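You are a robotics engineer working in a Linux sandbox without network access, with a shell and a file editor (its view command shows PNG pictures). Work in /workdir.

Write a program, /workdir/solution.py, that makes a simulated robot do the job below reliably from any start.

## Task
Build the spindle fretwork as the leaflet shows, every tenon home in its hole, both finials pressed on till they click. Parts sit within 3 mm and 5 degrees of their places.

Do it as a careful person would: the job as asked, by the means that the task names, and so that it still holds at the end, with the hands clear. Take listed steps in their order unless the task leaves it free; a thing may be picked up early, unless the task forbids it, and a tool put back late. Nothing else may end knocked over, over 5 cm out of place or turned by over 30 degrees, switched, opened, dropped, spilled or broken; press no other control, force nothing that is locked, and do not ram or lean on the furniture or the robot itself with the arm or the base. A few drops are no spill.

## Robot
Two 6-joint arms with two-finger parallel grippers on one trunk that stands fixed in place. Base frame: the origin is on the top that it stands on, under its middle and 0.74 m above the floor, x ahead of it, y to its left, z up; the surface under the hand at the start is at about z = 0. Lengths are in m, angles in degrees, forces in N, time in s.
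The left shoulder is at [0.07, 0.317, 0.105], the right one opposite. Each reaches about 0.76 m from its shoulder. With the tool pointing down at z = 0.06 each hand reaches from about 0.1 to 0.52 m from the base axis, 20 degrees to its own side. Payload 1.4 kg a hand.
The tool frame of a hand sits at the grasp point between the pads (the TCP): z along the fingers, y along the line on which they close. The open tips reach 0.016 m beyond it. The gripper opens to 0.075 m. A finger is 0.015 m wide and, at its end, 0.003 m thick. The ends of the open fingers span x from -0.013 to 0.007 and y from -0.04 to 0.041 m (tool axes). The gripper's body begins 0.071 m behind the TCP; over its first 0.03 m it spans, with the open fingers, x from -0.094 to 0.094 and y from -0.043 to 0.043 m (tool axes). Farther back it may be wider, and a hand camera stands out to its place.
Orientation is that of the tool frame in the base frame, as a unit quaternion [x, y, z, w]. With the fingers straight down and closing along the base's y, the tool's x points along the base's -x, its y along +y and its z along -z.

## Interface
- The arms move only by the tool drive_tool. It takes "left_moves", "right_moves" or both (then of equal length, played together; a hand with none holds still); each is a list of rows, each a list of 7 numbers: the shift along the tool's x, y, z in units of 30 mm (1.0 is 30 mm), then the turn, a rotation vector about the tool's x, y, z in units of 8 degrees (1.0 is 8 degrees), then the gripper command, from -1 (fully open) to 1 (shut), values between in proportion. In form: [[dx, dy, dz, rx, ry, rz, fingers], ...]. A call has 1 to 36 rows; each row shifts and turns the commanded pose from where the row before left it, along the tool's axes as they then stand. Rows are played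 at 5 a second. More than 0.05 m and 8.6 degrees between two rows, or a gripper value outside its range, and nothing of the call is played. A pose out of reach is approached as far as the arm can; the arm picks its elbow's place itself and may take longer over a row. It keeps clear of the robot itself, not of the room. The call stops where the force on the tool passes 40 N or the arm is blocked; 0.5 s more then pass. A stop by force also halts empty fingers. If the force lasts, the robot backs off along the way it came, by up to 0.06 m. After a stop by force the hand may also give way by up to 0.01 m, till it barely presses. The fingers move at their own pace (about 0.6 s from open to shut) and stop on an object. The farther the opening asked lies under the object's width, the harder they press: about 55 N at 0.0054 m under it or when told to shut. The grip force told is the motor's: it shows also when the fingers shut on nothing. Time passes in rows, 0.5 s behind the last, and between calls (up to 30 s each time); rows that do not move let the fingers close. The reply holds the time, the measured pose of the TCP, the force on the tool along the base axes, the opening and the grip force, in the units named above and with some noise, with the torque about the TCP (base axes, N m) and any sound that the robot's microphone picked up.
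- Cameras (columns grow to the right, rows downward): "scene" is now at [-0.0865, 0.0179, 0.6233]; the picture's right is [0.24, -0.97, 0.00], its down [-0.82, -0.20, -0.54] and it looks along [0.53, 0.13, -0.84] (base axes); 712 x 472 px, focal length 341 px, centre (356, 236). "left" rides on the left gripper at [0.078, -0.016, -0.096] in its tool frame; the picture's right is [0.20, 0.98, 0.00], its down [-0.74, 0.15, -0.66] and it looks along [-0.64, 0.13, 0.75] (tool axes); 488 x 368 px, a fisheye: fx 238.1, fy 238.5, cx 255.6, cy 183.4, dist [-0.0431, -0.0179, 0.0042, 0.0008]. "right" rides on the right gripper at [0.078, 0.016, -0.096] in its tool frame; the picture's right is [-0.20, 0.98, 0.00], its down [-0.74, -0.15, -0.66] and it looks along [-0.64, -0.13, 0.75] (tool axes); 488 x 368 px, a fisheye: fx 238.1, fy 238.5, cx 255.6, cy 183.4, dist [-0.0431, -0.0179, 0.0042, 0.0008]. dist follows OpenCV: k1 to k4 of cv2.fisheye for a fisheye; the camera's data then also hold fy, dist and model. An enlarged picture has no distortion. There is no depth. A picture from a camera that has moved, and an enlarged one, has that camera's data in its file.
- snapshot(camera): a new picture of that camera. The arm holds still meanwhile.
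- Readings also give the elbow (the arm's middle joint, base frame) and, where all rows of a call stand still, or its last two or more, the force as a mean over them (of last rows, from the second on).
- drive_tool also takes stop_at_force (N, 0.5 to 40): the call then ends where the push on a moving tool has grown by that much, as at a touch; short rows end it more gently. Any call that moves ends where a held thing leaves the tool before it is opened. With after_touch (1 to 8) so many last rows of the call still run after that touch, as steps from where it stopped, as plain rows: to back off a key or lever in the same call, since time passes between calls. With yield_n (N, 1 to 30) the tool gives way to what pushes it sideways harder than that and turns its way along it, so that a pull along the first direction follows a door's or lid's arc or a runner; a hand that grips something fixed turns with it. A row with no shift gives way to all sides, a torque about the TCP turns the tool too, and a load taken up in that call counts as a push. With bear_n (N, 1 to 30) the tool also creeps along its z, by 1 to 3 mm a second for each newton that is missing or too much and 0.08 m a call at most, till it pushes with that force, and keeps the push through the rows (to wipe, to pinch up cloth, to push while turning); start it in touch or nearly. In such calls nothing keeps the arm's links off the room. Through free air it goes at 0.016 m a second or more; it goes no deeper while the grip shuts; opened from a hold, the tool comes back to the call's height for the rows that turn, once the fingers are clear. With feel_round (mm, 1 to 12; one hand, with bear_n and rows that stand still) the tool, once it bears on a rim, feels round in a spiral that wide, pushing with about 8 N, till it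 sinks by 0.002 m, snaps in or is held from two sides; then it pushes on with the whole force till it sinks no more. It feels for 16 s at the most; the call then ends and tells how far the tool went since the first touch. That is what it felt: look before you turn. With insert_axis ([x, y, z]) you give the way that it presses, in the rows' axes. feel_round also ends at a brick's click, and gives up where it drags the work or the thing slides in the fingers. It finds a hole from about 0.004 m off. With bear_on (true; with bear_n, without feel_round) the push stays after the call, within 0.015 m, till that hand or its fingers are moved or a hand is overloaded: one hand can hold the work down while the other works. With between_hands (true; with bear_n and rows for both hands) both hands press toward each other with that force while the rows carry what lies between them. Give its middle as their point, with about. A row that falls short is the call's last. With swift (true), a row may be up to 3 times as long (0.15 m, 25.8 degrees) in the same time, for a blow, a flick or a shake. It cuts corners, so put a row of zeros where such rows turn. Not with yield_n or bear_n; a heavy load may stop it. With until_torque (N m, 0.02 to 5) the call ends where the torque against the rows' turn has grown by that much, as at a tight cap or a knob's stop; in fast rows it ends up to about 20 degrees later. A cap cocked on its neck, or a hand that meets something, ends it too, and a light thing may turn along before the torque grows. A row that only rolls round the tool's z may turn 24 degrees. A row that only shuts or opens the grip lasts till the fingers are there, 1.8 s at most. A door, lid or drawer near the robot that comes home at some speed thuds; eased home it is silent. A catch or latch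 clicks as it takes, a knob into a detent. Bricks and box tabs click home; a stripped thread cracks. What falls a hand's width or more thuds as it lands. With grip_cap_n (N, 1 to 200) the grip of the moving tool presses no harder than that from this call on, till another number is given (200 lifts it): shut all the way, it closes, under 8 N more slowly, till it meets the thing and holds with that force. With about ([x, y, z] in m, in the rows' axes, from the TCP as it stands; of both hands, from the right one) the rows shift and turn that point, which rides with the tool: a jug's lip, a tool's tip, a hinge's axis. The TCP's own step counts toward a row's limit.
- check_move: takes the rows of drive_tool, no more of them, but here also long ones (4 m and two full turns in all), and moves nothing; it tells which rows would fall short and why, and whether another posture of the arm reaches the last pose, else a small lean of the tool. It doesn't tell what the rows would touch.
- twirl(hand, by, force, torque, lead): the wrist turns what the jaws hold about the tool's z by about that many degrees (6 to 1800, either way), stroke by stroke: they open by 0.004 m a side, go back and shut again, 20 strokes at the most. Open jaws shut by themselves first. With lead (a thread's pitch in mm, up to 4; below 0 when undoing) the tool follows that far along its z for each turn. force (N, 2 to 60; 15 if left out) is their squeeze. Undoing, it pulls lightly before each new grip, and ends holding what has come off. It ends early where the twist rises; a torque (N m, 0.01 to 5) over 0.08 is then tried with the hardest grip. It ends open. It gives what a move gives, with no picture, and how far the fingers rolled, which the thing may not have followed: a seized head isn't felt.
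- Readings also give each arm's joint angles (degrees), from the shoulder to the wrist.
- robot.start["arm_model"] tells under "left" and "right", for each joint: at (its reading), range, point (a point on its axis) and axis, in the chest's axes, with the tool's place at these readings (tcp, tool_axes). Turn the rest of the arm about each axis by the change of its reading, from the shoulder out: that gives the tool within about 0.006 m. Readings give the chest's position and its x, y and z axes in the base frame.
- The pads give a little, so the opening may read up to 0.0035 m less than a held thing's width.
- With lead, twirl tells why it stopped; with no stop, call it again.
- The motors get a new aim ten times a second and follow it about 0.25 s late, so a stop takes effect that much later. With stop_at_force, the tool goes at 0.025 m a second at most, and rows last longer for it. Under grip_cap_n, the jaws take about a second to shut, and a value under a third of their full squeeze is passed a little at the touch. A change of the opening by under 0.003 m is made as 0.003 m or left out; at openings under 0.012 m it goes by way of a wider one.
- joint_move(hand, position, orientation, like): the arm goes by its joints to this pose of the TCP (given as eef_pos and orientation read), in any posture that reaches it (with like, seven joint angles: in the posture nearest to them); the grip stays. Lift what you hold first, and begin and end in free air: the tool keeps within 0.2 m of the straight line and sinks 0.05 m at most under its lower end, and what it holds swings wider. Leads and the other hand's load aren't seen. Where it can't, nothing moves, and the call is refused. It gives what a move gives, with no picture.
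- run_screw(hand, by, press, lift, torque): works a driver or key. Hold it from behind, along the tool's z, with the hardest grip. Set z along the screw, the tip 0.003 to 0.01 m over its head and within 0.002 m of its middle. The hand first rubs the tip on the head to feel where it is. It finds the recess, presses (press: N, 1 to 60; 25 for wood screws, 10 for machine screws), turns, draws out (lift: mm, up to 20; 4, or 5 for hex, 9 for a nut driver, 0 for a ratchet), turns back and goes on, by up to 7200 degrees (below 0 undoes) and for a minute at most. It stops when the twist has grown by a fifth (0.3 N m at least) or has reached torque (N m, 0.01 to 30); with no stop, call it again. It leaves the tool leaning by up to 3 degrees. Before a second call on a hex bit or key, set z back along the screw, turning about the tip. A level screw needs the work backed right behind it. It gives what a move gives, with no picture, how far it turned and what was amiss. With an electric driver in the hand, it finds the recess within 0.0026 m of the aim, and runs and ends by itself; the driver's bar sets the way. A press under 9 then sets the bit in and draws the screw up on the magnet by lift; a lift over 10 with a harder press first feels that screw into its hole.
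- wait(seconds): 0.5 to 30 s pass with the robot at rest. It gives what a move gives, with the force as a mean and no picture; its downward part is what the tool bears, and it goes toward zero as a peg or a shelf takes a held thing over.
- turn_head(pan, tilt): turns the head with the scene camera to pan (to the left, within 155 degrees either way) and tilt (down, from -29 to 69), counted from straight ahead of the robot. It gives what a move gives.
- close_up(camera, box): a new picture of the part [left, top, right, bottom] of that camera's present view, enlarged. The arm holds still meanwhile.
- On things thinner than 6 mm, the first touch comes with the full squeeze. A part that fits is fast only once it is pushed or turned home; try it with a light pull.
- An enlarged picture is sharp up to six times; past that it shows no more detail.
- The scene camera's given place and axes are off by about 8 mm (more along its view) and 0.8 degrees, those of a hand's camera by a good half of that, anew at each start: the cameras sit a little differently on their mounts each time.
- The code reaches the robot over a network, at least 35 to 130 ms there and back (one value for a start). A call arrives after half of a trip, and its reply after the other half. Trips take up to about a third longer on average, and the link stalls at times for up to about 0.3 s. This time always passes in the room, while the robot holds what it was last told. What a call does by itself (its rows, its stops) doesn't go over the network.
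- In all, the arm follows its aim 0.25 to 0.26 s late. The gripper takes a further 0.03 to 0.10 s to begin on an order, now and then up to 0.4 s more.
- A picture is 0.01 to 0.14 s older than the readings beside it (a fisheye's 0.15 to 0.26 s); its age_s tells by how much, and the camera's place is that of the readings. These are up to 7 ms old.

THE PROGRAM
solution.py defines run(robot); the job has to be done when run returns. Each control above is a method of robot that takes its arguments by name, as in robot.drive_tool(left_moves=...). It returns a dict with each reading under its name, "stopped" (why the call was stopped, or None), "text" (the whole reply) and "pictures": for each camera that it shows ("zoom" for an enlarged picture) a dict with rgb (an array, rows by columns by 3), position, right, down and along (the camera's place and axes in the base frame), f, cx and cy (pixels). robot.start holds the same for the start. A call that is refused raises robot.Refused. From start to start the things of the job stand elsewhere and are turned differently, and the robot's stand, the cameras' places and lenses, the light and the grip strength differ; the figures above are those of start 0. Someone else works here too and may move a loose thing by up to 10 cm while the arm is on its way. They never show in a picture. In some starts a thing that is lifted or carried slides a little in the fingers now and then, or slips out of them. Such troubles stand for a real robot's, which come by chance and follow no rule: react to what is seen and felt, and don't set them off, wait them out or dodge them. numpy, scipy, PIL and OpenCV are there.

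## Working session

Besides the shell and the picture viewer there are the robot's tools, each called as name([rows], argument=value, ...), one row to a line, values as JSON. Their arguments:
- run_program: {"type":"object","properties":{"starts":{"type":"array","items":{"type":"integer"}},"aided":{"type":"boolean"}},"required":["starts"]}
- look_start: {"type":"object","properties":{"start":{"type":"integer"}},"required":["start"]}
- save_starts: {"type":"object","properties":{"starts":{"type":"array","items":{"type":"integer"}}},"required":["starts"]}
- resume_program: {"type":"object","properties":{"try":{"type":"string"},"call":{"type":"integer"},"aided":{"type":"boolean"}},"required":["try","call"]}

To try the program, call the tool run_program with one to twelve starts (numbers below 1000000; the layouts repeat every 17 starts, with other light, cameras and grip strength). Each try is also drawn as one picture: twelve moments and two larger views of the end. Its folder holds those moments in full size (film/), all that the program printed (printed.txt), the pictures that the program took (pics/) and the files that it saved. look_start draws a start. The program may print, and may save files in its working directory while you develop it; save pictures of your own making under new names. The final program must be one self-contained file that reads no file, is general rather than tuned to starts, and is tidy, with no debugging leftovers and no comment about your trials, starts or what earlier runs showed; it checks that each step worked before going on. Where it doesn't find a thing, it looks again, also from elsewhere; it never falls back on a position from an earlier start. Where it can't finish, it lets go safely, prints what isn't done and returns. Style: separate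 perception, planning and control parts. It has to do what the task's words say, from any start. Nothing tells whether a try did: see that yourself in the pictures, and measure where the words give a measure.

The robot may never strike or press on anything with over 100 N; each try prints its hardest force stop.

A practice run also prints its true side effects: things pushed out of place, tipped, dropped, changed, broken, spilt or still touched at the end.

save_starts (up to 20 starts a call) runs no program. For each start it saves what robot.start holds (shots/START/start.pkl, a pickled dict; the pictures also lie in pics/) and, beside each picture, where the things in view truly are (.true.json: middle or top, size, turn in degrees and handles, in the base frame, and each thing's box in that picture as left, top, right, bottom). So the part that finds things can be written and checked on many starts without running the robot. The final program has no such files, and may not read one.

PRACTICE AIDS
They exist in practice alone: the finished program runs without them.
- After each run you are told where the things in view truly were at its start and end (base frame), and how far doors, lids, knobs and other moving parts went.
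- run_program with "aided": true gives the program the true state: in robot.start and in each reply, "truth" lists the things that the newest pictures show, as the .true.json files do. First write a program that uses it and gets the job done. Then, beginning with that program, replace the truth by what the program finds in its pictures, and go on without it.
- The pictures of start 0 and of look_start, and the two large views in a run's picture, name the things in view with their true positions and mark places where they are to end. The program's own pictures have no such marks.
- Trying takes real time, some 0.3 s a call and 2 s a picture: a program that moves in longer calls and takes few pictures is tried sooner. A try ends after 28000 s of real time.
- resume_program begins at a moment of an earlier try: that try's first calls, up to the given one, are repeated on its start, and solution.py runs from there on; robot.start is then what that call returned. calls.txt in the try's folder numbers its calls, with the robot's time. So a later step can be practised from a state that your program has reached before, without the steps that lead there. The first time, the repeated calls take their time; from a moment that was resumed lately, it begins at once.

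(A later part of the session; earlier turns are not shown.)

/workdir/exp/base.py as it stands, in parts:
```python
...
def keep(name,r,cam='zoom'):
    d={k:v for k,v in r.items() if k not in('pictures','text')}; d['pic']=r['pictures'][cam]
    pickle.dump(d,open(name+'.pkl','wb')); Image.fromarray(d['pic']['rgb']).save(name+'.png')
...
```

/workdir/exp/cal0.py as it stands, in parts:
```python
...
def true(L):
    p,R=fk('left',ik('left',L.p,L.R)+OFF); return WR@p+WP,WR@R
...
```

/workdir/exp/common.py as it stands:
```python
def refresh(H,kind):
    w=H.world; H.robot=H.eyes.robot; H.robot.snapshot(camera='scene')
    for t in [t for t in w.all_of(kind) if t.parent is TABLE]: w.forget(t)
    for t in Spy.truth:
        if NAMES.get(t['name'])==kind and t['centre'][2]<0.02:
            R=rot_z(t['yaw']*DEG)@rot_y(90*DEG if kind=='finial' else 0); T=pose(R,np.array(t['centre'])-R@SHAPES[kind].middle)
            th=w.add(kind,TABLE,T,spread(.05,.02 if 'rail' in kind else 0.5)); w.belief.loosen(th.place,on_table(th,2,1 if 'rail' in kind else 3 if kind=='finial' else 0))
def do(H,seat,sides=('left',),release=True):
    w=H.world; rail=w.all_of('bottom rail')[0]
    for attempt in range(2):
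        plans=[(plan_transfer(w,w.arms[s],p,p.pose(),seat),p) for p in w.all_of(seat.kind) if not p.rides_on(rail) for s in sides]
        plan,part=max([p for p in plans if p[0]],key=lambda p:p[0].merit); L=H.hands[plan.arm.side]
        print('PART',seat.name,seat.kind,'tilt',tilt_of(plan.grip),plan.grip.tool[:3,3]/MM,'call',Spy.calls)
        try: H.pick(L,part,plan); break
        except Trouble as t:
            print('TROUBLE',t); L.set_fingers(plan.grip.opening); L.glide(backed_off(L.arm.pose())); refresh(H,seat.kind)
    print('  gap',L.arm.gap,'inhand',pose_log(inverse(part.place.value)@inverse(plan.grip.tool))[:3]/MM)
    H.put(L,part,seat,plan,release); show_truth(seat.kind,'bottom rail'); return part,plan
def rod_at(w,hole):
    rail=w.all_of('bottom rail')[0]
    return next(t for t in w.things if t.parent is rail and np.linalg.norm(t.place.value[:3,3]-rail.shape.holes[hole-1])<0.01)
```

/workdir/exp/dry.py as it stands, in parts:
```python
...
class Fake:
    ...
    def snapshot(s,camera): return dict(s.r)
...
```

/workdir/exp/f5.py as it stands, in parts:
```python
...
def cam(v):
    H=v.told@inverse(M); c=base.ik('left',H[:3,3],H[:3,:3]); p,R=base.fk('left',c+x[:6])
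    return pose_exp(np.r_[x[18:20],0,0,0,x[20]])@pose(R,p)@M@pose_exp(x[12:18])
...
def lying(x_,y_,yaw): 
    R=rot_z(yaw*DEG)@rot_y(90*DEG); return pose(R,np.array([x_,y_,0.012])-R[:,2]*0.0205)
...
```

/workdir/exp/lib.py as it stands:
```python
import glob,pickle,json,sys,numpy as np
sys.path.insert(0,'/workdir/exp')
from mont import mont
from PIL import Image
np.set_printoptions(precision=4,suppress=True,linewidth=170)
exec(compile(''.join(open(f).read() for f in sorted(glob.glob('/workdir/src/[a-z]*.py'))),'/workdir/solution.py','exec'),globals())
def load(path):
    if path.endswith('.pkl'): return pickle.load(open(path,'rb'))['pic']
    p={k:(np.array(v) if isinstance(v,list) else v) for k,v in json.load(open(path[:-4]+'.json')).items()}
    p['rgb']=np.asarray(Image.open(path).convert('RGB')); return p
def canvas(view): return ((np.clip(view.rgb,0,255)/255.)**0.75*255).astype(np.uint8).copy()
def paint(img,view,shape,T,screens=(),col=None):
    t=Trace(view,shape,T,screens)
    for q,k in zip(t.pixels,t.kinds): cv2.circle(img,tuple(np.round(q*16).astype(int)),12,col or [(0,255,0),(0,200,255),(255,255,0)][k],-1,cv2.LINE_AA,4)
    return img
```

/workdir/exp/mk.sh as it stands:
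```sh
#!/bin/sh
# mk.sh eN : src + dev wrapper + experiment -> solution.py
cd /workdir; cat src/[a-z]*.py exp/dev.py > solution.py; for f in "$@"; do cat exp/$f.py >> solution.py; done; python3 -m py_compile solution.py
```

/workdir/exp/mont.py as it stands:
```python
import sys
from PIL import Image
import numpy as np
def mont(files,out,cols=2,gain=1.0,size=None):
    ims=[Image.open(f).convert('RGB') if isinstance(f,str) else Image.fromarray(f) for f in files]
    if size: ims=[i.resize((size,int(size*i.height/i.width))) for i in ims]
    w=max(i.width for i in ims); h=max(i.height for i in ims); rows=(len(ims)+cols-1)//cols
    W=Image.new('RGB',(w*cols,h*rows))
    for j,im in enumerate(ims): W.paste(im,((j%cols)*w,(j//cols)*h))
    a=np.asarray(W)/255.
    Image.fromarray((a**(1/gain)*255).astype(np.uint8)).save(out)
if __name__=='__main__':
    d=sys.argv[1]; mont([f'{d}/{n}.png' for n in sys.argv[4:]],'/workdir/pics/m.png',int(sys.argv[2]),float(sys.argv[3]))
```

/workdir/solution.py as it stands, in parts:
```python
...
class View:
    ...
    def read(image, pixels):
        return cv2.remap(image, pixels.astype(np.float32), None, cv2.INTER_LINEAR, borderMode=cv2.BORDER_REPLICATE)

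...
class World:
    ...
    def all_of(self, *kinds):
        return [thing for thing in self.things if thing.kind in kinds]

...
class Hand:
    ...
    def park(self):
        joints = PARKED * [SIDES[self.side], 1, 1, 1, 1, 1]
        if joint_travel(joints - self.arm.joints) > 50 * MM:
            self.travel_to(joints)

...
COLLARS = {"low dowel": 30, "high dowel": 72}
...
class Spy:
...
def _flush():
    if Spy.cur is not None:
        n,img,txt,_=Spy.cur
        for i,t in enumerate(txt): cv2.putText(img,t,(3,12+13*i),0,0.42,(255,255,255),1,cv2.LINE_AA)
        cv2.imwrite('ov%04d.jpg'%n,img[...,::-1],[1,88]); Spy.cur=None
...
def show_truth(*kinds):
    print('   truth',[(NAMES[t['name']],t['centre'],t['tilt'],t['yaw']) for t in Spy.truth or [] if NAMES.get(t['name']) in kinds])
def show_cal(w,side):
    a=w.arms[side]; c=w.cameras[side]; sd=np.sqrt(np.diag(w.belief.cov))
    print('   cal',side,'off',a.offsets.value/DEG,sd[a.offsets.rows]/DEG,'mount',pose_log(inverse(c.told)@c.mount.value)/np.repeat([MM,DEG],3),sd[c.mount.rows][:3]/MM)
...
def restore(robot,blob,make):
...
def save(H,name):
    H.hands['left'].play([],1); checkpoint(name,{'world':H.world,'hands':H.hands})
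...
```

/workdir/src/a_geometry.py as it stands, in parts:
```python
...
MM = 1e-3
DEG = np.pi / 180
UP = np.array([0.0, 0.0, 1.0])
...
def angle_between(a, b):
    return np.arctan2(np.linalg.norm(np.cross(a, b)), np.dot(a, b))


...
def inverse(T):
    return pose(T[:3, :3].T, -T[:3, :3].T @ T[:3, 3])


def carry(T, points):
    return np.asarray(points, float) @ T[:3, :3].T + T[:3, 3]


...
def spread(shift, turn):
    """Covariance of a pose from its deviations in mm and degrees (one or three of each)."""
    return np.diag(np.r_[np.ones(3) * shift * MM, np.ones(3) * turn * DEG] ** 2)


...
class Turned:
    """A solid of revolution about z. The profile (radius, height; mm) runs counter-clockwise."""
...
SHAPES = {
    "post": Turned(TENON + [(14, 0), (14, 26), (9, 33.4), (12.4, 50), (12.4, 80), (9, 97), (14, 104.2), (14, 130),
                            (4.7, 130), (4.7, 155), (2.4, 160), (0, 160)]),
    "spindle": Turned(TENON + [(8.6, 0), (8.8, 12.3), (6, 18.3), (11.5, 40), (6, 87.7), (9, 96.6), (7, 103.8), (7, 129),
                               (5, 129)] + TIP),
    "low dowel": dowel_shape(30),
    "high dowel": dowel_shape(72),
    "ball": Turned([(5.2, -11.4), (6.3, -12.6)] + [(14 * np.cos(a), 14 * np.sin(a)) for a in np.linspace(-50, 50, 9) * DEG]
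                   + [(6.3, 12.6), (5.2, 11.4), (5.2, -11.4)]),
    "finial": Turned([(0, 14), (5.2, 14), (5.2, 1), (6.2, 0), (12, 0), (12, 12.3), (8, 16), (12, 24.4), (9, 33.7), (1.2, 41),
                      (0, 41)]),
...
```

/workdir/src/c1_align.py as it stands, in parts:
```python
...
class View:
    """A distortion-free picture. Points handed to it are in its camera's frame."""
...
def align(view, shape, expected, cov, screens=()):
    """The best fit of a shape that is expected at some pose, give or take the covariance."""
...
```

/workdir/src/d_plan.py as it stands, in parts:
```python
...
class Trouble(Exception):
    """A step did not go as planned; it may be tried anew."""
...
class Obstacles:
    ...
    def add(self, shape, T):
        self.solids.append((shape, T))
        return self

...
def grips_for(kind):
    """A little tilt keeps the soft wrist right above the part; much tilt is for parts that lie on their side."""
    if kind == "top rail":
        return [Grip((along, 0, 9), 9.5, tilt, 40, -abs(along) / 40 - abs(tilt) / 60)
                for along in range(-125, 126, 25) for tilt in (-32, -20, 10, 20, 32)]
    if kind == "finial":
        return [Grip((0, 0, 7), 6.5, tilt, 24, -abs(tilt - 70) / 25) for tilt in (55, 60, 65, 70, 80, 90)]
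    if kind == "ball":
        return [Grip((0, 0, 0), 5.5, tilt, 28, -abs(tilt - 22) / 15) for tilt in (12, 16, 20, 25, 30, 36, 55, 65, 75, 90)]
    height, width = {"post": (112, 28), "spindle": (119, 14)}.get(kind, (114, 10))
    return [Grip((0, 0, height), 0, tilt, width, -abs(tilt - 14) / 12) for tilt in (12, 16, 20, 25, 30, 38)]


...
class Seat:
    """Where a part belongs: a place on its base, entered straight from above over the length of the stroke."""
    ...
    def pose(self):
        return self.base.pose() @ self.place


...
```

```bash
cd /workdir; python3 - <<'E'
import json
for k in (0,1,2,5):
    seen=set()
    for t in json.load(open(f'shots/{k}/pics/000_scene.true.json'))['things']:
        if t['name'] not in seen: seen.add(t['name']); print(k,{a:b for a,b in t.items() if a!='box'})
    print()
E
grep -n "ball" runs/009_start0/printed.txt | head; cat exp/f6.py
```

```text
0 {'name': 'wide bottom rail', 'centre': [0.311, 0.213, 0.012], 'size': [0.35, 0.07, 0.024], 'yaw': -89.0, 'tilt': 0, 'foot_top_z': [0.0, 0.024]}
0 {'name': 'dark end post', 'centre': [0.305, 0.436, 0.097], 'size': [0.028, 0.028, 0.179], 'yaw': -91.0, 'tilt': 0, 'foot_top_z': [0.007, 0.186]}
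0 {'name': 'low collar dowel', 'centre': [0.186, -0.058, 0.088], 'size': [0.019, 0.019, 0.162], 'yaw': -87.0, 'tilt': 0, 'foot_top_z': [0.007, 0.169]}
0 {'name': 'turned spindle', 'centre': [0.437, 0.434, 0.088], 'size': [0.023, 0.023, 0.162], 'yaw': -91.0, 'tilt': 0, 'foot_top_z': [0.007, 0.169]}
0 {'name': 'high collar dowel', 'centre': [0.318, -0.051, 0.088], 'size': [0.019, 0.019, 0.162], 'yaw': -87.0, 'tilt': 0, 'foot_top_z': [0.007, 0.169]}
0 {'name': 'drilled ball', 'centre': [0.473, 0.51, 0.013], 'size': [0.028, 0.028, 0.026], 'yaw': 109.0, 'tilt': 0, 'foot_top_z': [0.0, 0.026]}
0 {'name': 'narrow top rail', 'centre': [0.465, 0.184, 0.009], 'size': [0.35, 0.04, 0.018], 'yaw': -84.0, 'tilt': 0, 'foot_top_z': [0.0, 0.018]}
0 {'name': 'acorn finial', 'centre': [0.207, 0.026, 0.012], 'size': [0.024, 0.024, 0.041], 'yaw': 179.0, 'tilt': 90, 'foot_top_z': [0.0, 0.024]}
0 {'name': 'red twenty amp breaker', 'centre': [0.38, -0.275, 0.033], 'size': [0.024, 0.074, 0.066], 'yaw': -90.0, 'tilt': 0, 'foot_top_z': [0.0, 0.066]}
0 {'name': 'yellow twenty five amp breaker', 'centre': [0.38, -0.33, 0.033], 'size': [0.024, 0.074, 0.066], 'yaw': -90.0, 'tilt': 0, 'foot_top_z': [0.0, 0.066]}

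1 {'name': 'wide bottom rail', 'centre': [0.282, 0.098, 0.012], 'size': [0.35, 0.07, 0.024], 'yaw': -87.0, 'tilt': 0, 'foot_top_z': [0.0, 0.024]}
1 {'name': 'dark end post', 'centre': [0.35, 0.337, 0.097], 'size': [0.028, 0.028, 0.179], 'yaw': -88.0, 'tilt': 0, 'foot_top_z': [0.007, 0.186]}
1 {'name': 'low collar dowel', 'centre': [0.279, -0.145, 0.088], 'size': [0.019, 0.019, 0.162], 'yaw': -94.0, 'tilt': 0, 'foot_top_z': [0.007, 0.169]}
1 {'name': 'turned spindle', 'centre': [0.482, 0.342, 0.088], 'size': [0.023, 0.023, 0.162], 'yaw': -88.0, 'tilt': 0, 'foot_top_z': [0.007, 0.169]}
1 {'name': 'high collar dowel', 'centre': [0.411, -0.155, 0.088], 'size': [0.019, 0.019, 0.162], 'yaw': -94.0, 'tilt': 0, 'foot_top_z': [0.007, 0.169]}
1 {'name': 'drilled ball', 'centre': [0.156, 0.064, 0.013], 'size': [0.028, 0.028, 0.026], 'yaw': 77.0, 'tilt': 0, 'foot_top_z': [0.0, 0.026]}
1 {'name': 'narrow top rail', 'centre': [0.391, 0.086, 0.009], 'size': [0.35, 0.04, 0.018], 'yaw': -83.0, 'tilt': 0, 'foot_top_z': [0.0, 0.018]}
1 {'name': 'acorn finial', 'centre': [0.111, 0.128, 0.012], 'size': [0.024, 0.024, 0.041], 'yaw': 60.0, 'tilt': 90, 'foot_top_z': [0.0, 0.024]}
1 {'name': 'red twenty amp breaker', 'centre': [0.38, -0.32, 0.033], 'size': [0.024, 0.074, 0.066], 'yaw': -90.0, 'tilt': 0, 'foot_top_z': [0.0, 0.066]}

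2 {'name': 'wide bottom rail', 'centre': [0.359, 0.188, 0.012], 'size': [0.35, 0.07, 0.024], 'yaw': -87.0, 'tilt': 0, 'foot_top_z': [0.0, 0.024]}
2 {'name': 'dark end post', 'centre': [0.335, 0.436, 0.097], 'size': [0.028, 0.028, 0.179], 'yaw': -86.0, 'tilt': 0, 'foot_top_z': [0.007, 0.186]}
2 {'name': 'low collar dowel', 'centre': [0.334, -0.055, 0.088], 'size': [0.019, 0.019, 0.162], 'yaw': -104.0, 'tilt': 0, 'foot_top_z': [0.007, 0.169]}
2 {'name': 'turned spindle', 'centre': [0.467, 0.445, 0.088], 'size': [0.023, 0.023, 0.162], 'yaw': -86.0, 'tilt': 0, 'foot_top_z': [0.007, 0.169]}
2 {'name': 'high collar dowel', 'centre': [0.462, -0.087, 0.088], 'size': [0.019, 0.019, 0.162], 'yaw': -104.0, 'tilt': 0, 'foot_top_z': [0.007, 0.169]}
2 {'name': 'drilled ball', 'centre': [0.364, 0.512, 0.013], 'size': [0.028, 0.028, 0.026], 'yaw': -178.0, 'tilt': 0, 'foot_top_z': [0.0, 0.026]}
2 {'name': 'narrow top rail', 'centre': [0.485, 0.183, 0.009], 'size': [0.35, 0.04, 0.018], 'yaw': -86.0, 'tilt': 0, 'foot_top_z': [0.0, 0.018]}
2 {'name': 'acorn finial', 'centre': [0.143, 0.244, 0.012], 'size': [0.024, 0.024, 0.041], 'yaw': -4.0, 'tilt': 90, 'foot_top_z': [0.0, 0.024]}
2 {'name': 'red twenty amp breaker', 'centre': [0.38, -0.275, 0.033], 'size': [0.024, 0.074, 0.066], 'yaw': -90.0, 'tilt': 0, 'foot_top_z': [0.0, 0.066]}
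2 {'name': 'yellow twenty five amp breaker', 'centre': [0.38, -0.33, 0.033], 'size': [0.024, 0.074, 0.066], 'yaw': -90.0, 'tilt': 0, 'foot_top_z': [0.0, 0.066]}

5 {'name': 'wide bottom rail', 'centre': [0.32, 0.19, 0.012], 'size': [0.35, 0.07, 0.024], 'yaw': -90.0, 'tilt': 0, 'foot_top_z': [0.0, 0.024]}
5 {'name': 'dark end post', 'centre': [0.289, 0.454, 0.097], 'size': [0.028, 0.028, 0.179], 'yaw': -87.0, 'tilt': 0, 'foot_top_z': [0.007, 0.186]}
5 {'name': 'low collar dowel', 'centre': [0.26, -0.074, 0.088], 'size': [0.019, 0.019, 0.162], 'yaw': -90.0, 'tilt': 0, 'foot_top_z': [0.007, 0.169]}
5 {'name': 'turned spindle', 'centre': [0.421, 0.461, 0.088], 'size': [0.023, 0.023, 0.162], 'yaw': -87.0, 'tilt': 0, 'foot_top_z': [0.007, 0.169]}
5 {'name': 'high collar dowel', 'centre': [0.392, -0.074, 0.088], 'size': [0.019, 0.019, 0.162], 'yaw': -90.0, 'tilt': 0, 'foot_top_z': [0.007, 0.169]}
5 {'name': 'drilled ball', 'centre': [0.143, 0.242, 0.013], 'size': [0.028, 0.028, 0.026], 'yaw': -94.0, 'tilt': 0, 'foot_top_z': [0.0, 0.026]}
5 {'name': 'narrow top rail', 'centre': [0.411, 0.176, 0.009], 'size': [0.35, 0.04, 0.018], 'yaw': 85.0, 'tilt': 0, 'foot_top_z': [0.0, 0.018]}
5 {'name': 'acorn finial', 'centre': [0.209, 0.051, 0.012], 'size': [0.024, 0.024, 0.041], 'yaw': -111.0, 'tilt': 90, 'foot_top_z': [0.0, 0.024]}
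5 {'name': 'red twenty amp breaker', 'centre': [0.38, -0.275, 0.033], 'size': [0.024, 0.074, 0.066], 'yaw': -90.0, 'tilt': 0, 'foot_top_z': [0.0, 0.066]}
5 {'name': 'yellow twenty five amp breaker', 'centre': [0.38, -0.33, 0.033], 'size': [0.024, 0.074, 0.066], 'yaw': -90.0, 'tilt': 0, 'foot_top_z': [0.0, 0.066]}

239:PART ball 2 ball tilt 25 [-2.32  0.    4.98] call 200
240:    #203 l ball q0.82 n246 s49 d7.5/2.0 NO
241:    #203 l ball+ q0.82 n246 s48 d7.5/2.0 NO
242:    #203 l ball+ q0.82 n246 s48 d7.6/2.0 NO
243:TROUBLE the ball is not where it was
244:PART ball 2 ball tilt 25 [-2.32  0.    4.98] call 205
245:    #207 l ball q0.85 n244 s47 d7.6/1.9 NO
246:    #207 l ball+ q0.85 n244 s46 d7.6/1.9 NO
247:    #207 l ball+ q0.85 n244 s45 d7.7/1.9 NO
248:TROUBLE the ball is not where it was
from lib import *
import f5
def refit(kind,prof,obs,fixed=(),iters=6,sig=0.7):
    # obs: list of (view,T,screens)
    prof=np.array(prof,float); p0=prof.copy(); ring=np.allclose(prof[0],prof[-1])
    for it in range(iters):
        S=Turned(prof); n=len(prof); H=np.eye(2*n)/sig**2; g=-(prof-p0).ravel()/sig**2; qs=[]
        for k,(v,T,scr) in enumerate(obs):
            ft=align(v,S,T,spread(1.0,1.0),scr); obs[k]=(v,ft.T,scr); qs.append(ft.quality)
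            t=Trace(v,S,ft.T,scr,3.0)
            if len(t)<20: continue
            off,m=t.find_edges(max(2.0,0.35*MM*t.scale))
            rh=np.c_[np.hypot(*t.points[:,:2].T),t.points[:,2]]
            u=np.clip(((rh[:,None]-S.profile[:-1])*S.steps).sum(2)/(S.steps**2).sum(1),0,1)
            d=np.linalg.norm(rh[:,None]-S.profile[:-1]-u[...,None]*S.steps,axis=2); i=d.argmin(1); u=u[np.arange(len(i)),i]
            sr=(t.slopes[:,:2]*unit(t.points[:,:2])).sum(1)*MM; sh=t.slopes[:,2]*MM
            A=np.zeros((len(t),n,2)); r=np.arange(len(t))
            A[r,i]+=(1-u)[:,None]*np.c_[sr,sh]; A[r,i+1]+=u[:,None]*np.c_[sr,sh]; A=A.reshape(len(t),-1)
            B=np.c_[t.slopes,t.kinds==OUTLINE]; w=m/(1+(off/(0.25*MM*t.scale+0.7))**2)/(0.5**2+(0.08*MM*t.scale)**2)
            P=np.diag(np.r_[[1/0.004**2]*3,[1/0.1**2]*3,1/0.3**2]); BB=np.linalg.inv((B.T*w)@B+P); AB=(A.T*w)@B
            H+=(A.T*w)@A-AB@BB@AB.T; g+=(A.T*w)@off-AB@BB@((B.T*w)@off)
        for j in range(n):
            if p0[j,0]==0: H[2*j,2*j]+=1e9
        for j,c in fixed: H[2*j+c,2*j+c]+=1e9
        prof=prof+np.linalg.solve(H,g).reshape(-1,2)
        if ring: prof[-1]=prof[0]
        print(it,np.round(qs,2))
    sd=np.sqrt(np.diag(np.linalg.inv(H))).reshape(-1,2)
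    print(kind,' '.join('(%.2f, %.2f)%s'%(a,b,'?' if s.max()>0.4 else '') for (a,b),s in zip(prof,sd)))
    return prof,obs
def getobs(kind,S,names,T0s,cov):
    obs=[]
    for f in names:
        v=View(load(f))
        B=inverse(f5.cam(v)) if v.size[0]==488 else inverse(v.told)
        best=max((align(v,S,B@T0,cov if v.size[0]==488 else cov+spread(9,0)) for T0 in T0s),key=lambda f:f.quality)
        print(f,round(best.quality,2),best.edges)
        if best.quality>0.3: obs.append((v,best.T,()))
    return obs
if __name__=='__main__':
    R='../runs/007_start0/'
    prof=[(0,14),(5,14),(5,1),(6,0),(12,0),(12,12),(8,15),(8.01,16),(12,23),(10,31),(1,41),(0,41)]
    prof=[(0,14),(5,14),(5,1),(6,0),(12,0),(12,12),(7.5,16),(12,24),(9.5,32),(1,41),(0,41)]
    obs=getobs('finial',Turned(prof),[R+n+'.pkl' for n in 'v03_0 v04_0 v05_0 s_fin1'.split()],[f5.lying(.397,.111,74)],spread(2.5,3))
    obs+=getobs('finial',Turned(prof),[R+'s_fin2.pkl'],[f5.lying(.207,.026,a) for a in (170,180,190)],spread(2.5,5))
    p,obs=refit('finial',prof,obs,fixed=[(3,1),(4,1),(10,1),(9,1)],sig=1.5)
    ims=[paint(canvas(v),v,Turned(p),T) for v,T,_ in obs]
    prof=[(5.4,-12),(6.4,-13),(9.5,-10.3),(12.2,-6.9),(13.6,-3.4),(14,0),(13.6,3.4),(12.2,6.9),(9.5,10.3),(6.4,13),(5.4,12),(5.4,-12)]
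    obs=getobs('ball',Turned(prof),[R+n+'.pkl' for n in 'v09_1 v10_1 v08_1 s_ball1'.split()],[pose(None,[.162,.085,.013])],spread(2.5,2))
    obs+=getobs('ball',Turned(prof),[R+'s_ball2.pkl'],[pose(None,[.324,-.166,.013])],spread(2.5,2))
    p,obs=refit('ball',prof,obs,fixed=[(5,0),(5,1)])
    ims+=[paint(canvas(v),v,Turned(p),T) for v,T,_ in obs]
    mont([i[:,-600:] for i in ims],'../pics/m.png',4,size=440)
```

```bash
cd /workdir; cat exp/f5.py; cat exp/f3b.py; ls runs/007_start0/*.pkl | xargs -n1 basename | tr '\n' ' '; ls runs/006_start0/*.pkl | xargs -n1 basename | tr '\n' ' '
```

```text
from lib import *
import base,time
x,M=pickle.load(open('x0.pkl','rb'))
def cam(v):
    H=v.told@inverse(M); c=base.ik('left',H[:3,3],H[:3,:3]); p,R=base.fk('left',c+x[:6])
    return pose_exp(np.r_[x[18:20],0,0,0,x[20]])@pose(R,p)@M@pose_exp(x[12:18])
def up(x_,y_): return pose(None,[x_,y_,0.026])
def lying(x_,y_,yaw): 
    R=rot_z(yaw*DEG)@rot_y(90*DEG); return pose(R,np.array([x_,y_,0.012])-R[:,2]*0.0205)
TH=[('post',up(.305,.436)),('post',up(.371,.435)),('spindle',up(.437,.434)),('low dowel',up(.24,.437)),('high dowel',up(.318,-.051)),('spindle',up(.252,-.055)),('low dowel',up(.186,-.058)),
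 ('ball',pose(None,[.162,.085,.013])),('finial',lying(.397,.111,74)),('rack',pose(rot_z(-1*DEG),[.3378,.4355,0])),('rack',pose(rot_z(3*DEG),[.285,-.0528,0])),('bottom rail',pose(rot_z(-89*DEG),[.311,.213,0])),('top rail',pose(rot_z(-84*DEG),[.465,.184,0]))]
files=sorted(glob.glob('../runs/007_start0/v*.pkl'))+[f'../runs/004_start0/{n}.pkl' for n in 'post post_t post_b spin spin_t low_t low_b high spin2'.split()]
if __name__=='__main__':
  out=[];ims=[]
  for f in files:
    v=View(load(f)); B=inverse(cam(v)); img=canvas(v); s=[]; t0=time.time()
    for i,(k,T) in enumerate(TH):
        scr=[(SHAPES[a],B@b) for j,(a,b) in enumerate(TH) if j!=i]
        if len(Trace(v,SHAPES[k],B@T,scr))<40: continue
        ft=align(v,SHAPES[k],B@T,spread(2.5,0.8 if k not in('ball','finial') else 2),scr); paint(img,v,SHAPES[k],ft.T,scr); s.append('%s %.2f/%d'%(k,ft.quality,ft.edges))
        out.append((f,i,ft.T,ft.quality,scr))
    print(f[-10:-4],'%.1fs'%(time.time()-t0),'; '.join(s)); ims.append(img)
  pickle.dump([(a,b,c,d) for a,b,c,d,e in out],open('fits5.pkl','wb'))
  mont([ims[i] for i in (0,1,4,5,6,9,10,11,14,15,16,18)],'../pics/m.png',4,size=420)
from vis import *
from scipy.optimize import least_squares
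from mont import mont
out=pickle.load(open('cal0.pkl','rb'))
Tb=tf(rz(np.radians(-89)),[0.311,0.213,0])
M=inv(out[0][2])@out[0][3]
def grav(c):
    # unit gravity moments about each joint of a mass near the hand / forearm
    p,R,pts=chain('left',c); n=rz(c[0])@[0,1,0]; g=np.array([0,0,-1.0])
    hand=p+R@[-0.044,0,-0.11]; fore=(pts[1]+pts[2])/2; up=(pts[0]+pts[1])/2
    a5=rz(c[0])@ry(c[1]+c[2]+c[3])@[1,0,0]
    m=lambda o,a,L:sum(w*np.cross(q-o,g)@a for w,q in L)*9.81
    return np.array([0,m(pts[0],n,[(1.0,hand),(.4,pts[2]),(1.,fore),(1.2,up)]),m(pts[1],n,[(1.0,hand),(.4,pts[2]),(1.,fore)]),m(pts[2],n,[(1.0,hand)]),m(pts[3],a5,[(0.7,hand)]),m(pts[3],R[:,2],[(0.1,p+R@[0.08,0,-0.1])])])
def pred(x,c):
    q=c+x[:6]+x[6:12]*grav(c)+x[21:27]*(c-np.radians([-20,-20,110,70,0,0]))
    p,R=fk('left',q)
    return tw(np.r_[x[18:20],0,0,0,x[20]])@tf(R,p)@M@tw(x[12:18])
def solve(good,sd,show=False):
    def res(x): return np.concatenate([untw(inv(pred(x,c))@C)/np.r_[[0.0005]*3,[0.003]*3] for c,C in good]+[x/sd])
    r=least_squares(res,np.zeros(27),loss='soft_l1',x_scale=sd); E=np.array([untw(inv(pred(r.x,c))@C) for c,C in good])
    print('rms mm',np.round(E[:,:3].std(0)*1000,2),'deg',np.round(np.degrees(E[:,3:].std(0)),2))
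    print('  off',np.round(np.degrees(r.x[:6]),2),'flex deg/Nm',np.round(np.degrees(r.x[6:12]),2),'mount',np.round(r.x[12:15]*1000,1),np.round(np.degrees(r.x[15:18]),2),'rail',r.x[18:21],'scale',r.x[21:])
    return r.x,E
good=[(o[1],o[4]) for o in out if o[5]>0.85]
sd=np.r_[[0.04]*6,[1e-6]*6,[0.005]*3,[0.01]*3,0.001,0.001,0.01,[1e-6]*6]
x,E=solve(good,sd)
good=[];ims=[]
for o in out:
    v=View(pickle.load(open(o[0],'rb'))['pic']); C,q,rms,cov=fit(v,[(BOT,Tb)],pred(x,o[1]),(4,3,3,2,2,1.5,1.5))
    if q>0.8: good.append((o[1],C))
    else: print(o[0],q)
    ims.append(draw(v,[(BOT,Tb)],C))
x,E=solve(good,sd)
sd[6:12]=0.01; x,E=solve(good,sd)
for (c,C),e in zip(good,E): print(np.round(np.degrees(c)),np.round(e[:3]*1000,1),np.round(np.degrees(e[3:]),2))
sd[21:]=0.02; x,E=solve(good,sd)
mont(ims[:12],'../pics/m.png',4,size=366)
sd=np.r_[[0.04]*6,[1e-6]*6,[0.005]*3,[0.01]*3,0.001,0.001,0.01,[1e-6]*6]
x,E=solve(good,sd); print(repr(x[:6]),repr(x[12:18])); pickle.dump((x,M),open('x0.pkl','wb'))
fing_c.pkl fing_m.pkl fing_o.pkl s_ball1.pkl s_ball2.pkl s_fin1.pkl s_fin2.pkl v00_0.pkl v00_1.pkl v00_2.pkl v00_3.pkl v00_w.pkl v01_0.pkl v01_1.pkl v01_2.pkl v01_3.pkl v01_w.pkl v02_0.pkl v02_1.pkl v02_2.pkl v02_3.pkl v02_w.pkl v03_0.pkl v03_w.pkl v04_0.pkl v04_w.pkl v05_0.pkl v05_w.pkl v06_0.pkl v06_1.pkl v06_2.pkl v06_3.pkl v06_w.pkl v07_0.pkl v07_1.pkl v07_2.pkl v07_3.pkl v07_w.pkl v08_0.pkl v08_1.pkl v08_w.pkl v09_0.pkl v09_1.pkl v09_w.pkl v10_0.pkl v10_1.pkl v10_w.pkl low_b.pkl low_c.pkl low_r0.pkl low_r1.pkl low_s0.pkl low_s1.pkl low_s2.pkl low_s3.pkl post_b.pkl post_c.pkl post_r0.pkl post_r1.pkl post_s0.pkl post_s1.pkl post_s2.pkl post_s3.pkl spin_b.pkl spin_c.pkl spin_r0.pkl spin_r1.pkl spin_s0.pkl spin_s1.pkl spin_s2.pkl spin_s3.pkl 
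```

```bash
cd /workdir/exp; cat > t5.py <<'E'
from lib import *
import f5
R='../runs/007_start0/'
ims=[]
for n,p in [('v09_1',(.162,.085)),('v10_1',(.162,.085)),('v08_1',(.162,.085)),('s_ball1',(.162,.085)),('s_ball2',(.324,-.166))]:
    v=View(load(R+n+'.pkl')); B=inverse(f5.cam(v)) if v.size[0]==488 else inverse(v.told)
    E=B@pose(None,[*p,.013]); ft=align(v,SHAPES['ball'],E,spread(9,3))
    print(n,v.focal,ft.quality,np.linalg.norm(E[:3,3]),np.linalg.norm(ft.T[:3,3])/np.linalg.norm(E[:3,3]),(inverse(B)@ft.T)[:3,2])
    ims.append(paint(canvas(v),v,SHAPES['ball'],ft.T)[:,-600:])
v=View(load('../runs/009_start0/pics/235_zoom.png')); ims.append(canvas(v))
mont(ims,'../pics/m.png',3,size=500)
E
python3 t5.py
```

```text
v09_1 977.9 0.8177342455008609 0.13102858951421256 0.9219038612226561 [0.003  0.0271 0.9996]
v10_1 1357.9 0.8238189537713615 0.16794923802191034 0.9286199055438122 [0.071  0.0308 0.997 ]
v08_1 779.9 0.7991441130255222 0.1365872971118609 0.9189423766690195 [0.0094 0.0056 0.9999]
s_ball1 5243.5 0.8072679503017972 0.6623599852044206 0.9467444814942054 [ 0.003 -0.005  1.   ]
s_ball2 5456.8 0.7839800194533909 0.7581527220817719 0.9732330601328344 [-0.0246 -0.025   0.9994]
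```

View /workdir/pics/m.png

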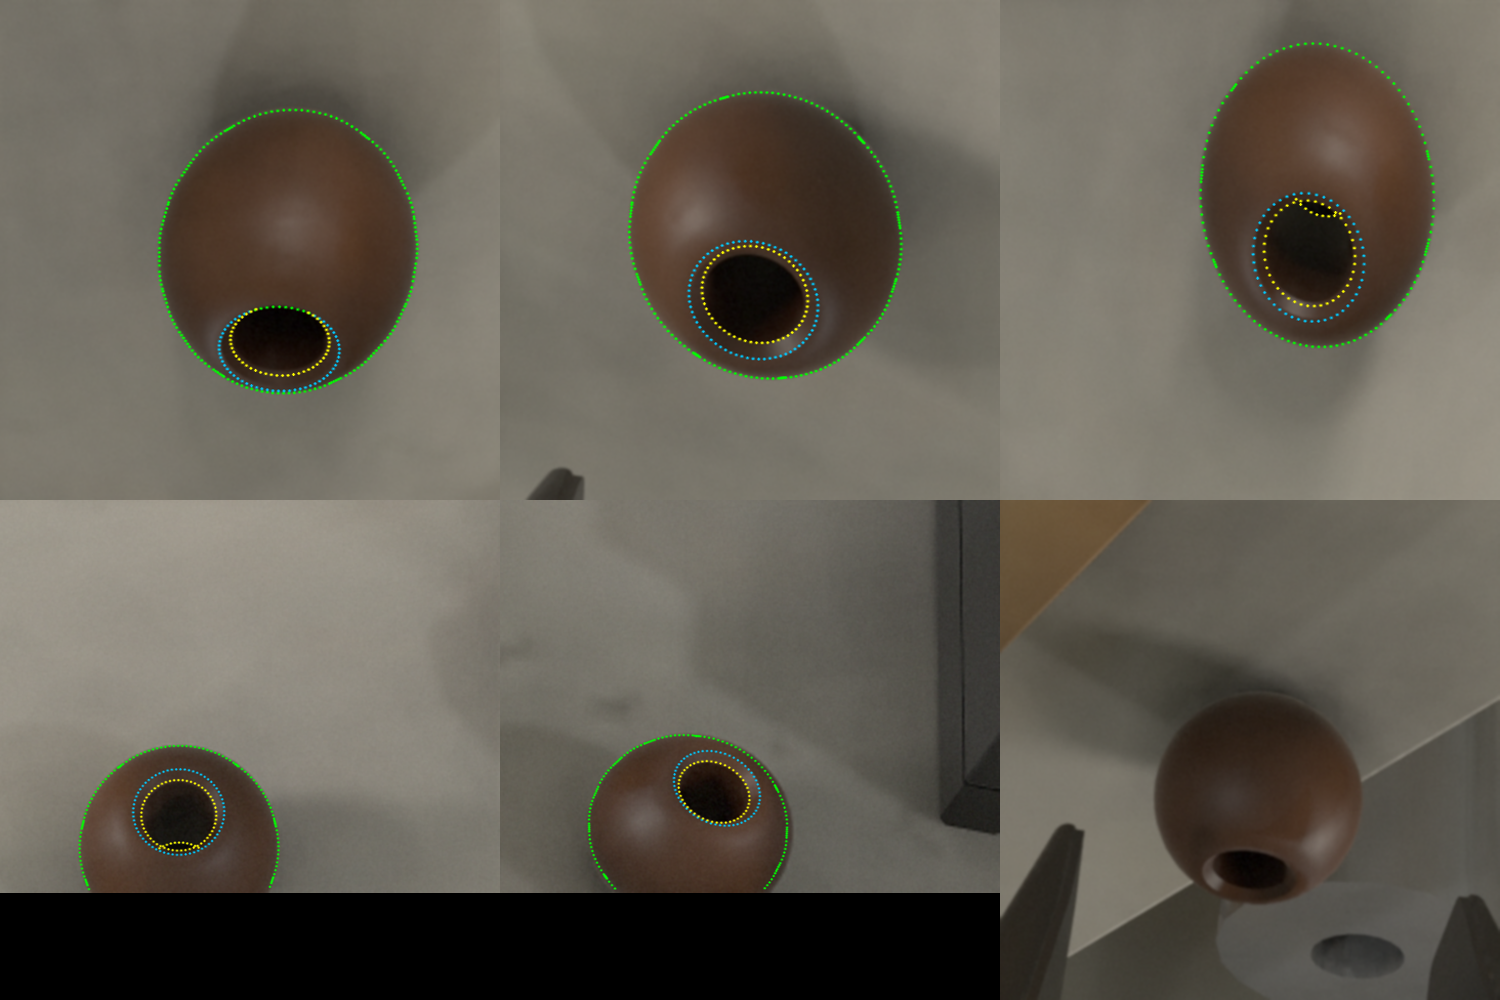

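```bash
cd /workdir/exp; cat > t5.py <<'E'
from lib import *
import f5
R='../runs/007_start0/'
def ball(r,h,ch,bore,cd):
    a=np.arcsin(h/r); arc=[(r*np.cos(t),r*np.sin(t)) for t in np.linspace(-a,a,11)]
    return Turned([(bore,-h+cd),(ch,-h)]+arc+[(ch,h),(bore,h-cd),(bore,-h+cd)])
vs=[]
for n,p in [('v09_1',(.162,.085)),('v10_1',(.162,.085)),('v08_1',(.162,.085)),('s_ball1',(.162,.085)),('s_ball2',(.324,-.166))]:
    v=View(load(R+n+'.pkl')); B=inverse(f5.cam(v)) if v.size[0]==488 else inverse(v.told); vs.append((n,v,B,B@pose(None,[*p,.013])))
for pars in [(15,13,6.5,5.3,1.2),(15,13,6.8,5.3,1.5),(15,13,6.3,5.3,1.),(15,13,6.5,5.5,1.)]:
    S=ball(*pars); ims=[]; out=[]
    for n,v,B,E in vs:
        ft=align(v,S,E,spread(9 if n[0]=='s' else 3,1)); out.append('%.2f/%.3f/%.1f'%(ft.quality,np.linalg.norm(ft.T[:3,3])/np.linalg.norm(E[:3,3]),angle_between((inverse(B)@ft.T)[:3,2],UP)/DEG))
        ims.append(paint(canvas(v),v,S,ft.T)[:,-600:])
    print(pars,out)
    if pars==(15,13,6.5,5.3,1.2): keep=ims
for n in 'v03_0 v04_0 v05_0 s_fin1'.split():
    v=View(load(R+n+'.pkl')); B=inverse(f5.cam(v)) if v.size[0]==488 else inverse(v.told); E=B@f5.lying(.397,.111,74)
    ft=align(v,SHAPES['finial'],E,spread(9 if n[0]=='s' else 4,3)); m=SHAPES['finial'].middle
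    print(n,ft.quality,np.linalg.norm(carry(ft.T,m))/np.linalg.norm(carry(E,m)),(inverse(B)@ft.T)[:3,2]); keep.append(paint(canvas(v),v,SHAPES['finial'],ft.T)[:,-600:])
mont(keep,'../pics/m.png',3,size=500)
E
python3 t5.py
```

```text
(15, 13, 6.5, 5.3, 1.2) ['0.97/0.991/1.0', '0.94/0.993/0.8', '0.95/0.979/0.6', '0.95/1.004/0.4', '0.96/1.006/0.3']
(15, 13, 6.8, 5.3, 1.5) ['0.97/0.985/0.5', '0.95/0.991/0.1', '0.96/0.977/0.4', '0.96/1.004/0.8', '0.98/1.005/0.7']
(15, 13, 6.3, 5.3, 1.0) ['0.97/0.992/1.7', '0.93/0.995/1.4', '0.95/0.981/0.9', '0.95/1.004/0.4', '0.96/1.008/0.8']
(15, 13, 6.5, 5.5, 1.0) ['0.86/0.990/0.9', '0.84/0.997/0.5', '0.88/0.985/0.3', '0.92/1.011/0.5', '0.85/1.010/0.3']
v03_0 0.8659597990689066 0.9892330401256638 [ 0.2675  0.9636 -0.0008]
v04_0 0.7980571388801996 0.9998145398430953 [ 0.2707  0.9626 -0.0026]
v05_0 0.9345058546070203 0.9872348910550762 [ 0.2711  0.9625 -0.0059]
s_fin1 0.8858275069923256 0.99796669650136 [ 0.2725  0.9621 -0.0068]
```

```bash
cd /workdir; python3 - <<'E'
import re
s=open('src/a_geometry.py').read()
old=s[s.index('    "ball": Turned('):s.index('    "finial": Turned(')]
s=s.replace(old,'''    "ball": Turned([(5.3, -11.5), (6.8, -13)] + [(15 * np.cos(a), 15 * np.sin(a)) for a in np.linspace(-60, 60, 11) * DEG]
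                   + [(6.8, 13), (5.3, 11.5), (5.3, -11.5)]),
''')
open('src/a_geometry.py','w').write(s)
s=open('src/d_plan.py').read()
s=s.replace("5.5, tilt, 28, -abs(tilt - 22)","5.5, tilt, 29, -abs(tilt - 22)")
open('src/d_plan.py','w').write(s)
s=open('exp/common.py').read()
s=s.replace("    print('  gap'","    else: raise Trouble('no pick')\n    print('  gap'")
open('exp/common.py','w').write(s)
E
cat > exp/blob.sh <<'E'
#!/bin/sh
# blob.sh cp.pkl -> exp/blob.py
python3 -c "
import sys,zlib,base64
open('/workdir/exp/blob.py','w').write('BLOB=%r\n'%base64.b64encode(zlib.compress(open(sys.argv[1],'rb').read())))" $1
E
chmod +x exp/blob.sh; exp/blob.sh runs/009_start0/cp_rods_200.pkl
cat > exp/e12.py <<'E'
def run(robot):
    robot=Spy(robot); H=restore(robot,BLOB,Handling); Spy.calls=200; w=H.world; t0=time.process_time()
    try:
        L=H.hands['left']; rail=w.all_of('bottom rail')[0]; refresh(H,'ball')
        for hole in (2,4,6):
            rod=rod_at(w,hole); c=COLLARS[rod.kind]
            do(H,Seat('ball %d'%hole,'ball',rod,pose(p=(c+13)*MM*UP),143-c,max(0,94-c-13)))
        save(H,'balls')
        seat=Seat('top','top rail',rail,pose(p=.154*UP),30); seat.stages=(.024,.016,.007,0)
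        do(H,seat)
        save(H,'top'); L.park(); robot.snapshot(camera='scene'); show_truth('top rail')
        show_cal(w,'left')
    except Trouble as t: print('TROUBLE',t)
    _flush(); print('cpu',time.process_time()-t0,'pics',Spy.pics,'calls',Spy.calls)
E
exp/mk.sh blob common e12; ls -la solution.py
```

```text
-rw-r--r-- 1 agent agent 165779 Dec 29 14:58 solution.py
```

resume_program(try="009_start0", call=200, aided=true)

```text
start 0: the program ran to its end; ended at 464 s after 140 calls; force stops 0; side effects: none; picture: runs/010_start0/film.png
truly, at the start (base frame, m): wide bottom rail middle [0.311, 0.213, 0.012], turned -89.0 degrees; dark end post middle [0.305, 0.436, 0.097], turned -91.0 degrees; low collar dowel middle [0.186, -0.058, 0.088], turned -87.0 degrees; turned spindle middle [0.437, 0.434, 0.088], turned -91.0 degrees; high collar dowel middle [0.318, -0.051, 0.088], turned -87.0 degrees; turned spindle middle [0.252, -0.055, 0.088], turned -87.0 degrees; low collar dowel middle [0.24, 0.437, 0.088], turned -91.0 degrees; dark end post middle [0.371, 0.435, 0.097], turned -91.0 degrees; drilled ball middle [0.473, 0.51, 0.013], turned 109.0 degrees; drilled ball middle [0.324, -0.166, 0.013], turned 67.0 degrees; drilled ball middle [0.162, 0.085, 0.013], turned 66.0 degrees; narrow top rail middle [0.465, 0.184, 0.009], turned -84.0 degrees; acorn finial middle [0.207, 0.026, 0.012], turned 179.0 degrees; acorn finial middle [0.397, 0.111, 0.012], turned 74.0 degrees; red twenty amp breaker middle [0.38, -0.275, 0.033], turned -90.0 degrees; yellow twenty five amp breaker middle [0.38, -0.33, 0.033], turned -90.0 degrees
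truly, at the end (base frame, m): wide bottom rail middle [0.311, 0.213, 0.012], turned -89.0 degrees; dark end post middle [0.313, 0.063, 0.095], turned -159.0 degrees; low collar dowel middle [0.312, 0.113, 0.086], turned -46.0 degrees; turned spindle middle [0.31, 0.263, 0.086], turned -115.0 degrees; high collar dowel middle [0.311, 0.213, 0.086], turned -42.0 degrees; turned spindle middle [0.311, 0.163, 0.086], turned -65.0 degrees; low collar dowel middle [0.309, 0.313, 0.086], turned -134.0 degrees; dark end post middle [0.308, 0.363, 0.095], turned -101.0 degrees; drilled ball middle [0.309, 0.312, 0.067], turned 159.0 degrees; drilled ball middle [0.313, 0.113, 0.133], turned 67.0 degrees; drilled ball middle [0.311, 0.213, 0.139], turned 133.0 degrees; narrow top rail middle [0.31, 0.214, 0.163], turned -89.0 degrees; acorn finial middle [0.207, 0.026, 0.012], turned 179.0 degrees; acorn finial middle [0.397, 0.111, 0.012], turned 74.0 degrees; lift crank wheel middle [0.08, 0.86, 0.277], turned to -0.0 degrees (shut 0.0, open 2880.0); subpanel enclosure middle [0.295, -0.54, 0.033], turned -90.0 degrees
truly, parts that move: lift crank wheel turns from 0 (shut) to 2880 (open) degrees: -0 at the start, -0 to -0 on the way, -0 at the end
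0.1/0.0
    #315 s low dowel q0.73 n85 s0 d0.1/0.0
    #315 s low dowel q0.89 n82 s0 d0.1/0.1
    #315 s post q0.84 n145 s0 d0.2/0.0
    #315 s post q0.79 n124 s1 d0.2/0.1
  miss [[-2.06  0.02  0.18]
 [ 0.16  0.06  1.21]] sd [0.15 0.27 0.28]
    #320 l top rail q0.90 n171 s0 d0.1/0.0
    #321 s top rail q0.95 n313 s2 d0.7/0.0
    #321 s bottom rail q0.94 n206 s3 d0.4/0.2
    #321 s high dowel q0.72 n86 s0 d0.1/0.0
    #321 s spindle q0.95 n116 s0 d0.1/0.1
    #321 s spindle q0.92 n122 s1 d0.2/0.1
    #321 s low dowel q0.86 n82 s0 d0.1/0.1
    #321 s low dowel q0.72 n85 s0 d0.1/0.0
    #321 s post q0.76 n125 s1 d0.2/0.1
    #321 s post q0.82 n145 s0 d0.2/0.1
  miss [[-0.96  0.38 -0.36]
 [ 1.09  0.42  0.29]] sd [0.15 0.26 0.27]
    #326 l top rail q0.89 n171 s0 d0.0/0.0
    #327 s top rail q0.94 n313 s1 d0.3/0.1
    #327 s bottom rail q0.94 n206 s4 d0.5/0.2
    #327 s high dowel q0.72 n87 s0 d0.1/0.0
    #327 s spindle q0.93 n122 s0 d0.2/0.1
    #327 s spindle q0.94 n116 s0 d0.1/0.0
    #327 s low dowel q0.87 n83 s0 d0.1/0.0
    #327 s low dowel q0.71 n85 s0 d0.1/0.0
    #327 s post q0.76 n125 s0 d0.1/0.1
    #327 s post q0.84 n144 s0 d0.1/0.0
  miss [[-0.4   0.14 -0.58]
 [ 0.67  0.16  0.63]] sd [0.15 0.27 0.28]
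  down 0.024 [[-0.73 -0.24 -0.75]
 [-1.09 -0.25 -0.1 ]] [1.8, -0.5, -0.3]
  down 0.016 [[ 0.62 -0.09  2.  ]
 [-0.35 -0.1   0.92]] [0.1, 0.0, -0.9]
  down 0.007 [[ 0.51  0.2   0.14]
 [-0.48  0.19 -0.84]] [0.2, 0.5, -1.0]
  down 0 [[-0.36  0.72  0.49]
 [ 0.53  0.74 -0.22]] [1.7, -1.5, 0.7]
    #332 l top rail q0.90 n158 s0 d0.0/0.0
    #333 s top rail q0.94 n298 s0 d0.5/0.1
    #333 s bottom rail q0.94 n218 s3 d0.4/0.2
    #333 s high dowel q0.83 n62 s2 d0.2/0.2
    #333 s spindle q0.92 n86 s2 d0.3/0.2
    #333 s spindle q0.94 n86 s4 d0.4/0.3
    #333 s low dowel q0.85 n65 s3 d0.3/0.2
    #333 s low dowel q0.74 n61 s1 d0.2/0.2
    #333 s post q0.80 n116 s4 d0.5/0.3
    #333 s post q0.82 n127 s2 d0.3/0.2
  seated [-1.27  0.1   0.1 ]
    #336 l bottom rail q1.00 n25 s0 d0.7/0.2
    #336 l top rail q0.89 n224 s1 d0.7/0.2
  after dict_values([True, True])
  lean [-0.04  0.03 -0.01 -0.05  0.02  0.  ]
   truth [('bottom rail', [0.311, 0.213, 0.012], 0, -89.0), ('top rail', [0.31, 0.214, 0.163], 0, -89.0)]
CHECKPOINT top 337
   truth [('top rail', [0.31, 0.214, 0.163], 0, -89.0)]
   cal left off [-0.32 -0.01 -0.26 -1.01 -0.69 -1.88] [0.18 0.11 0.2  0.16 0.09 0.25] mount [-1.5  -0.53  0.82 -0.1   0.16 -0.03] [0.44 0.42 0.32]
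cpu 11.855552479 pics 41 calls 340
```

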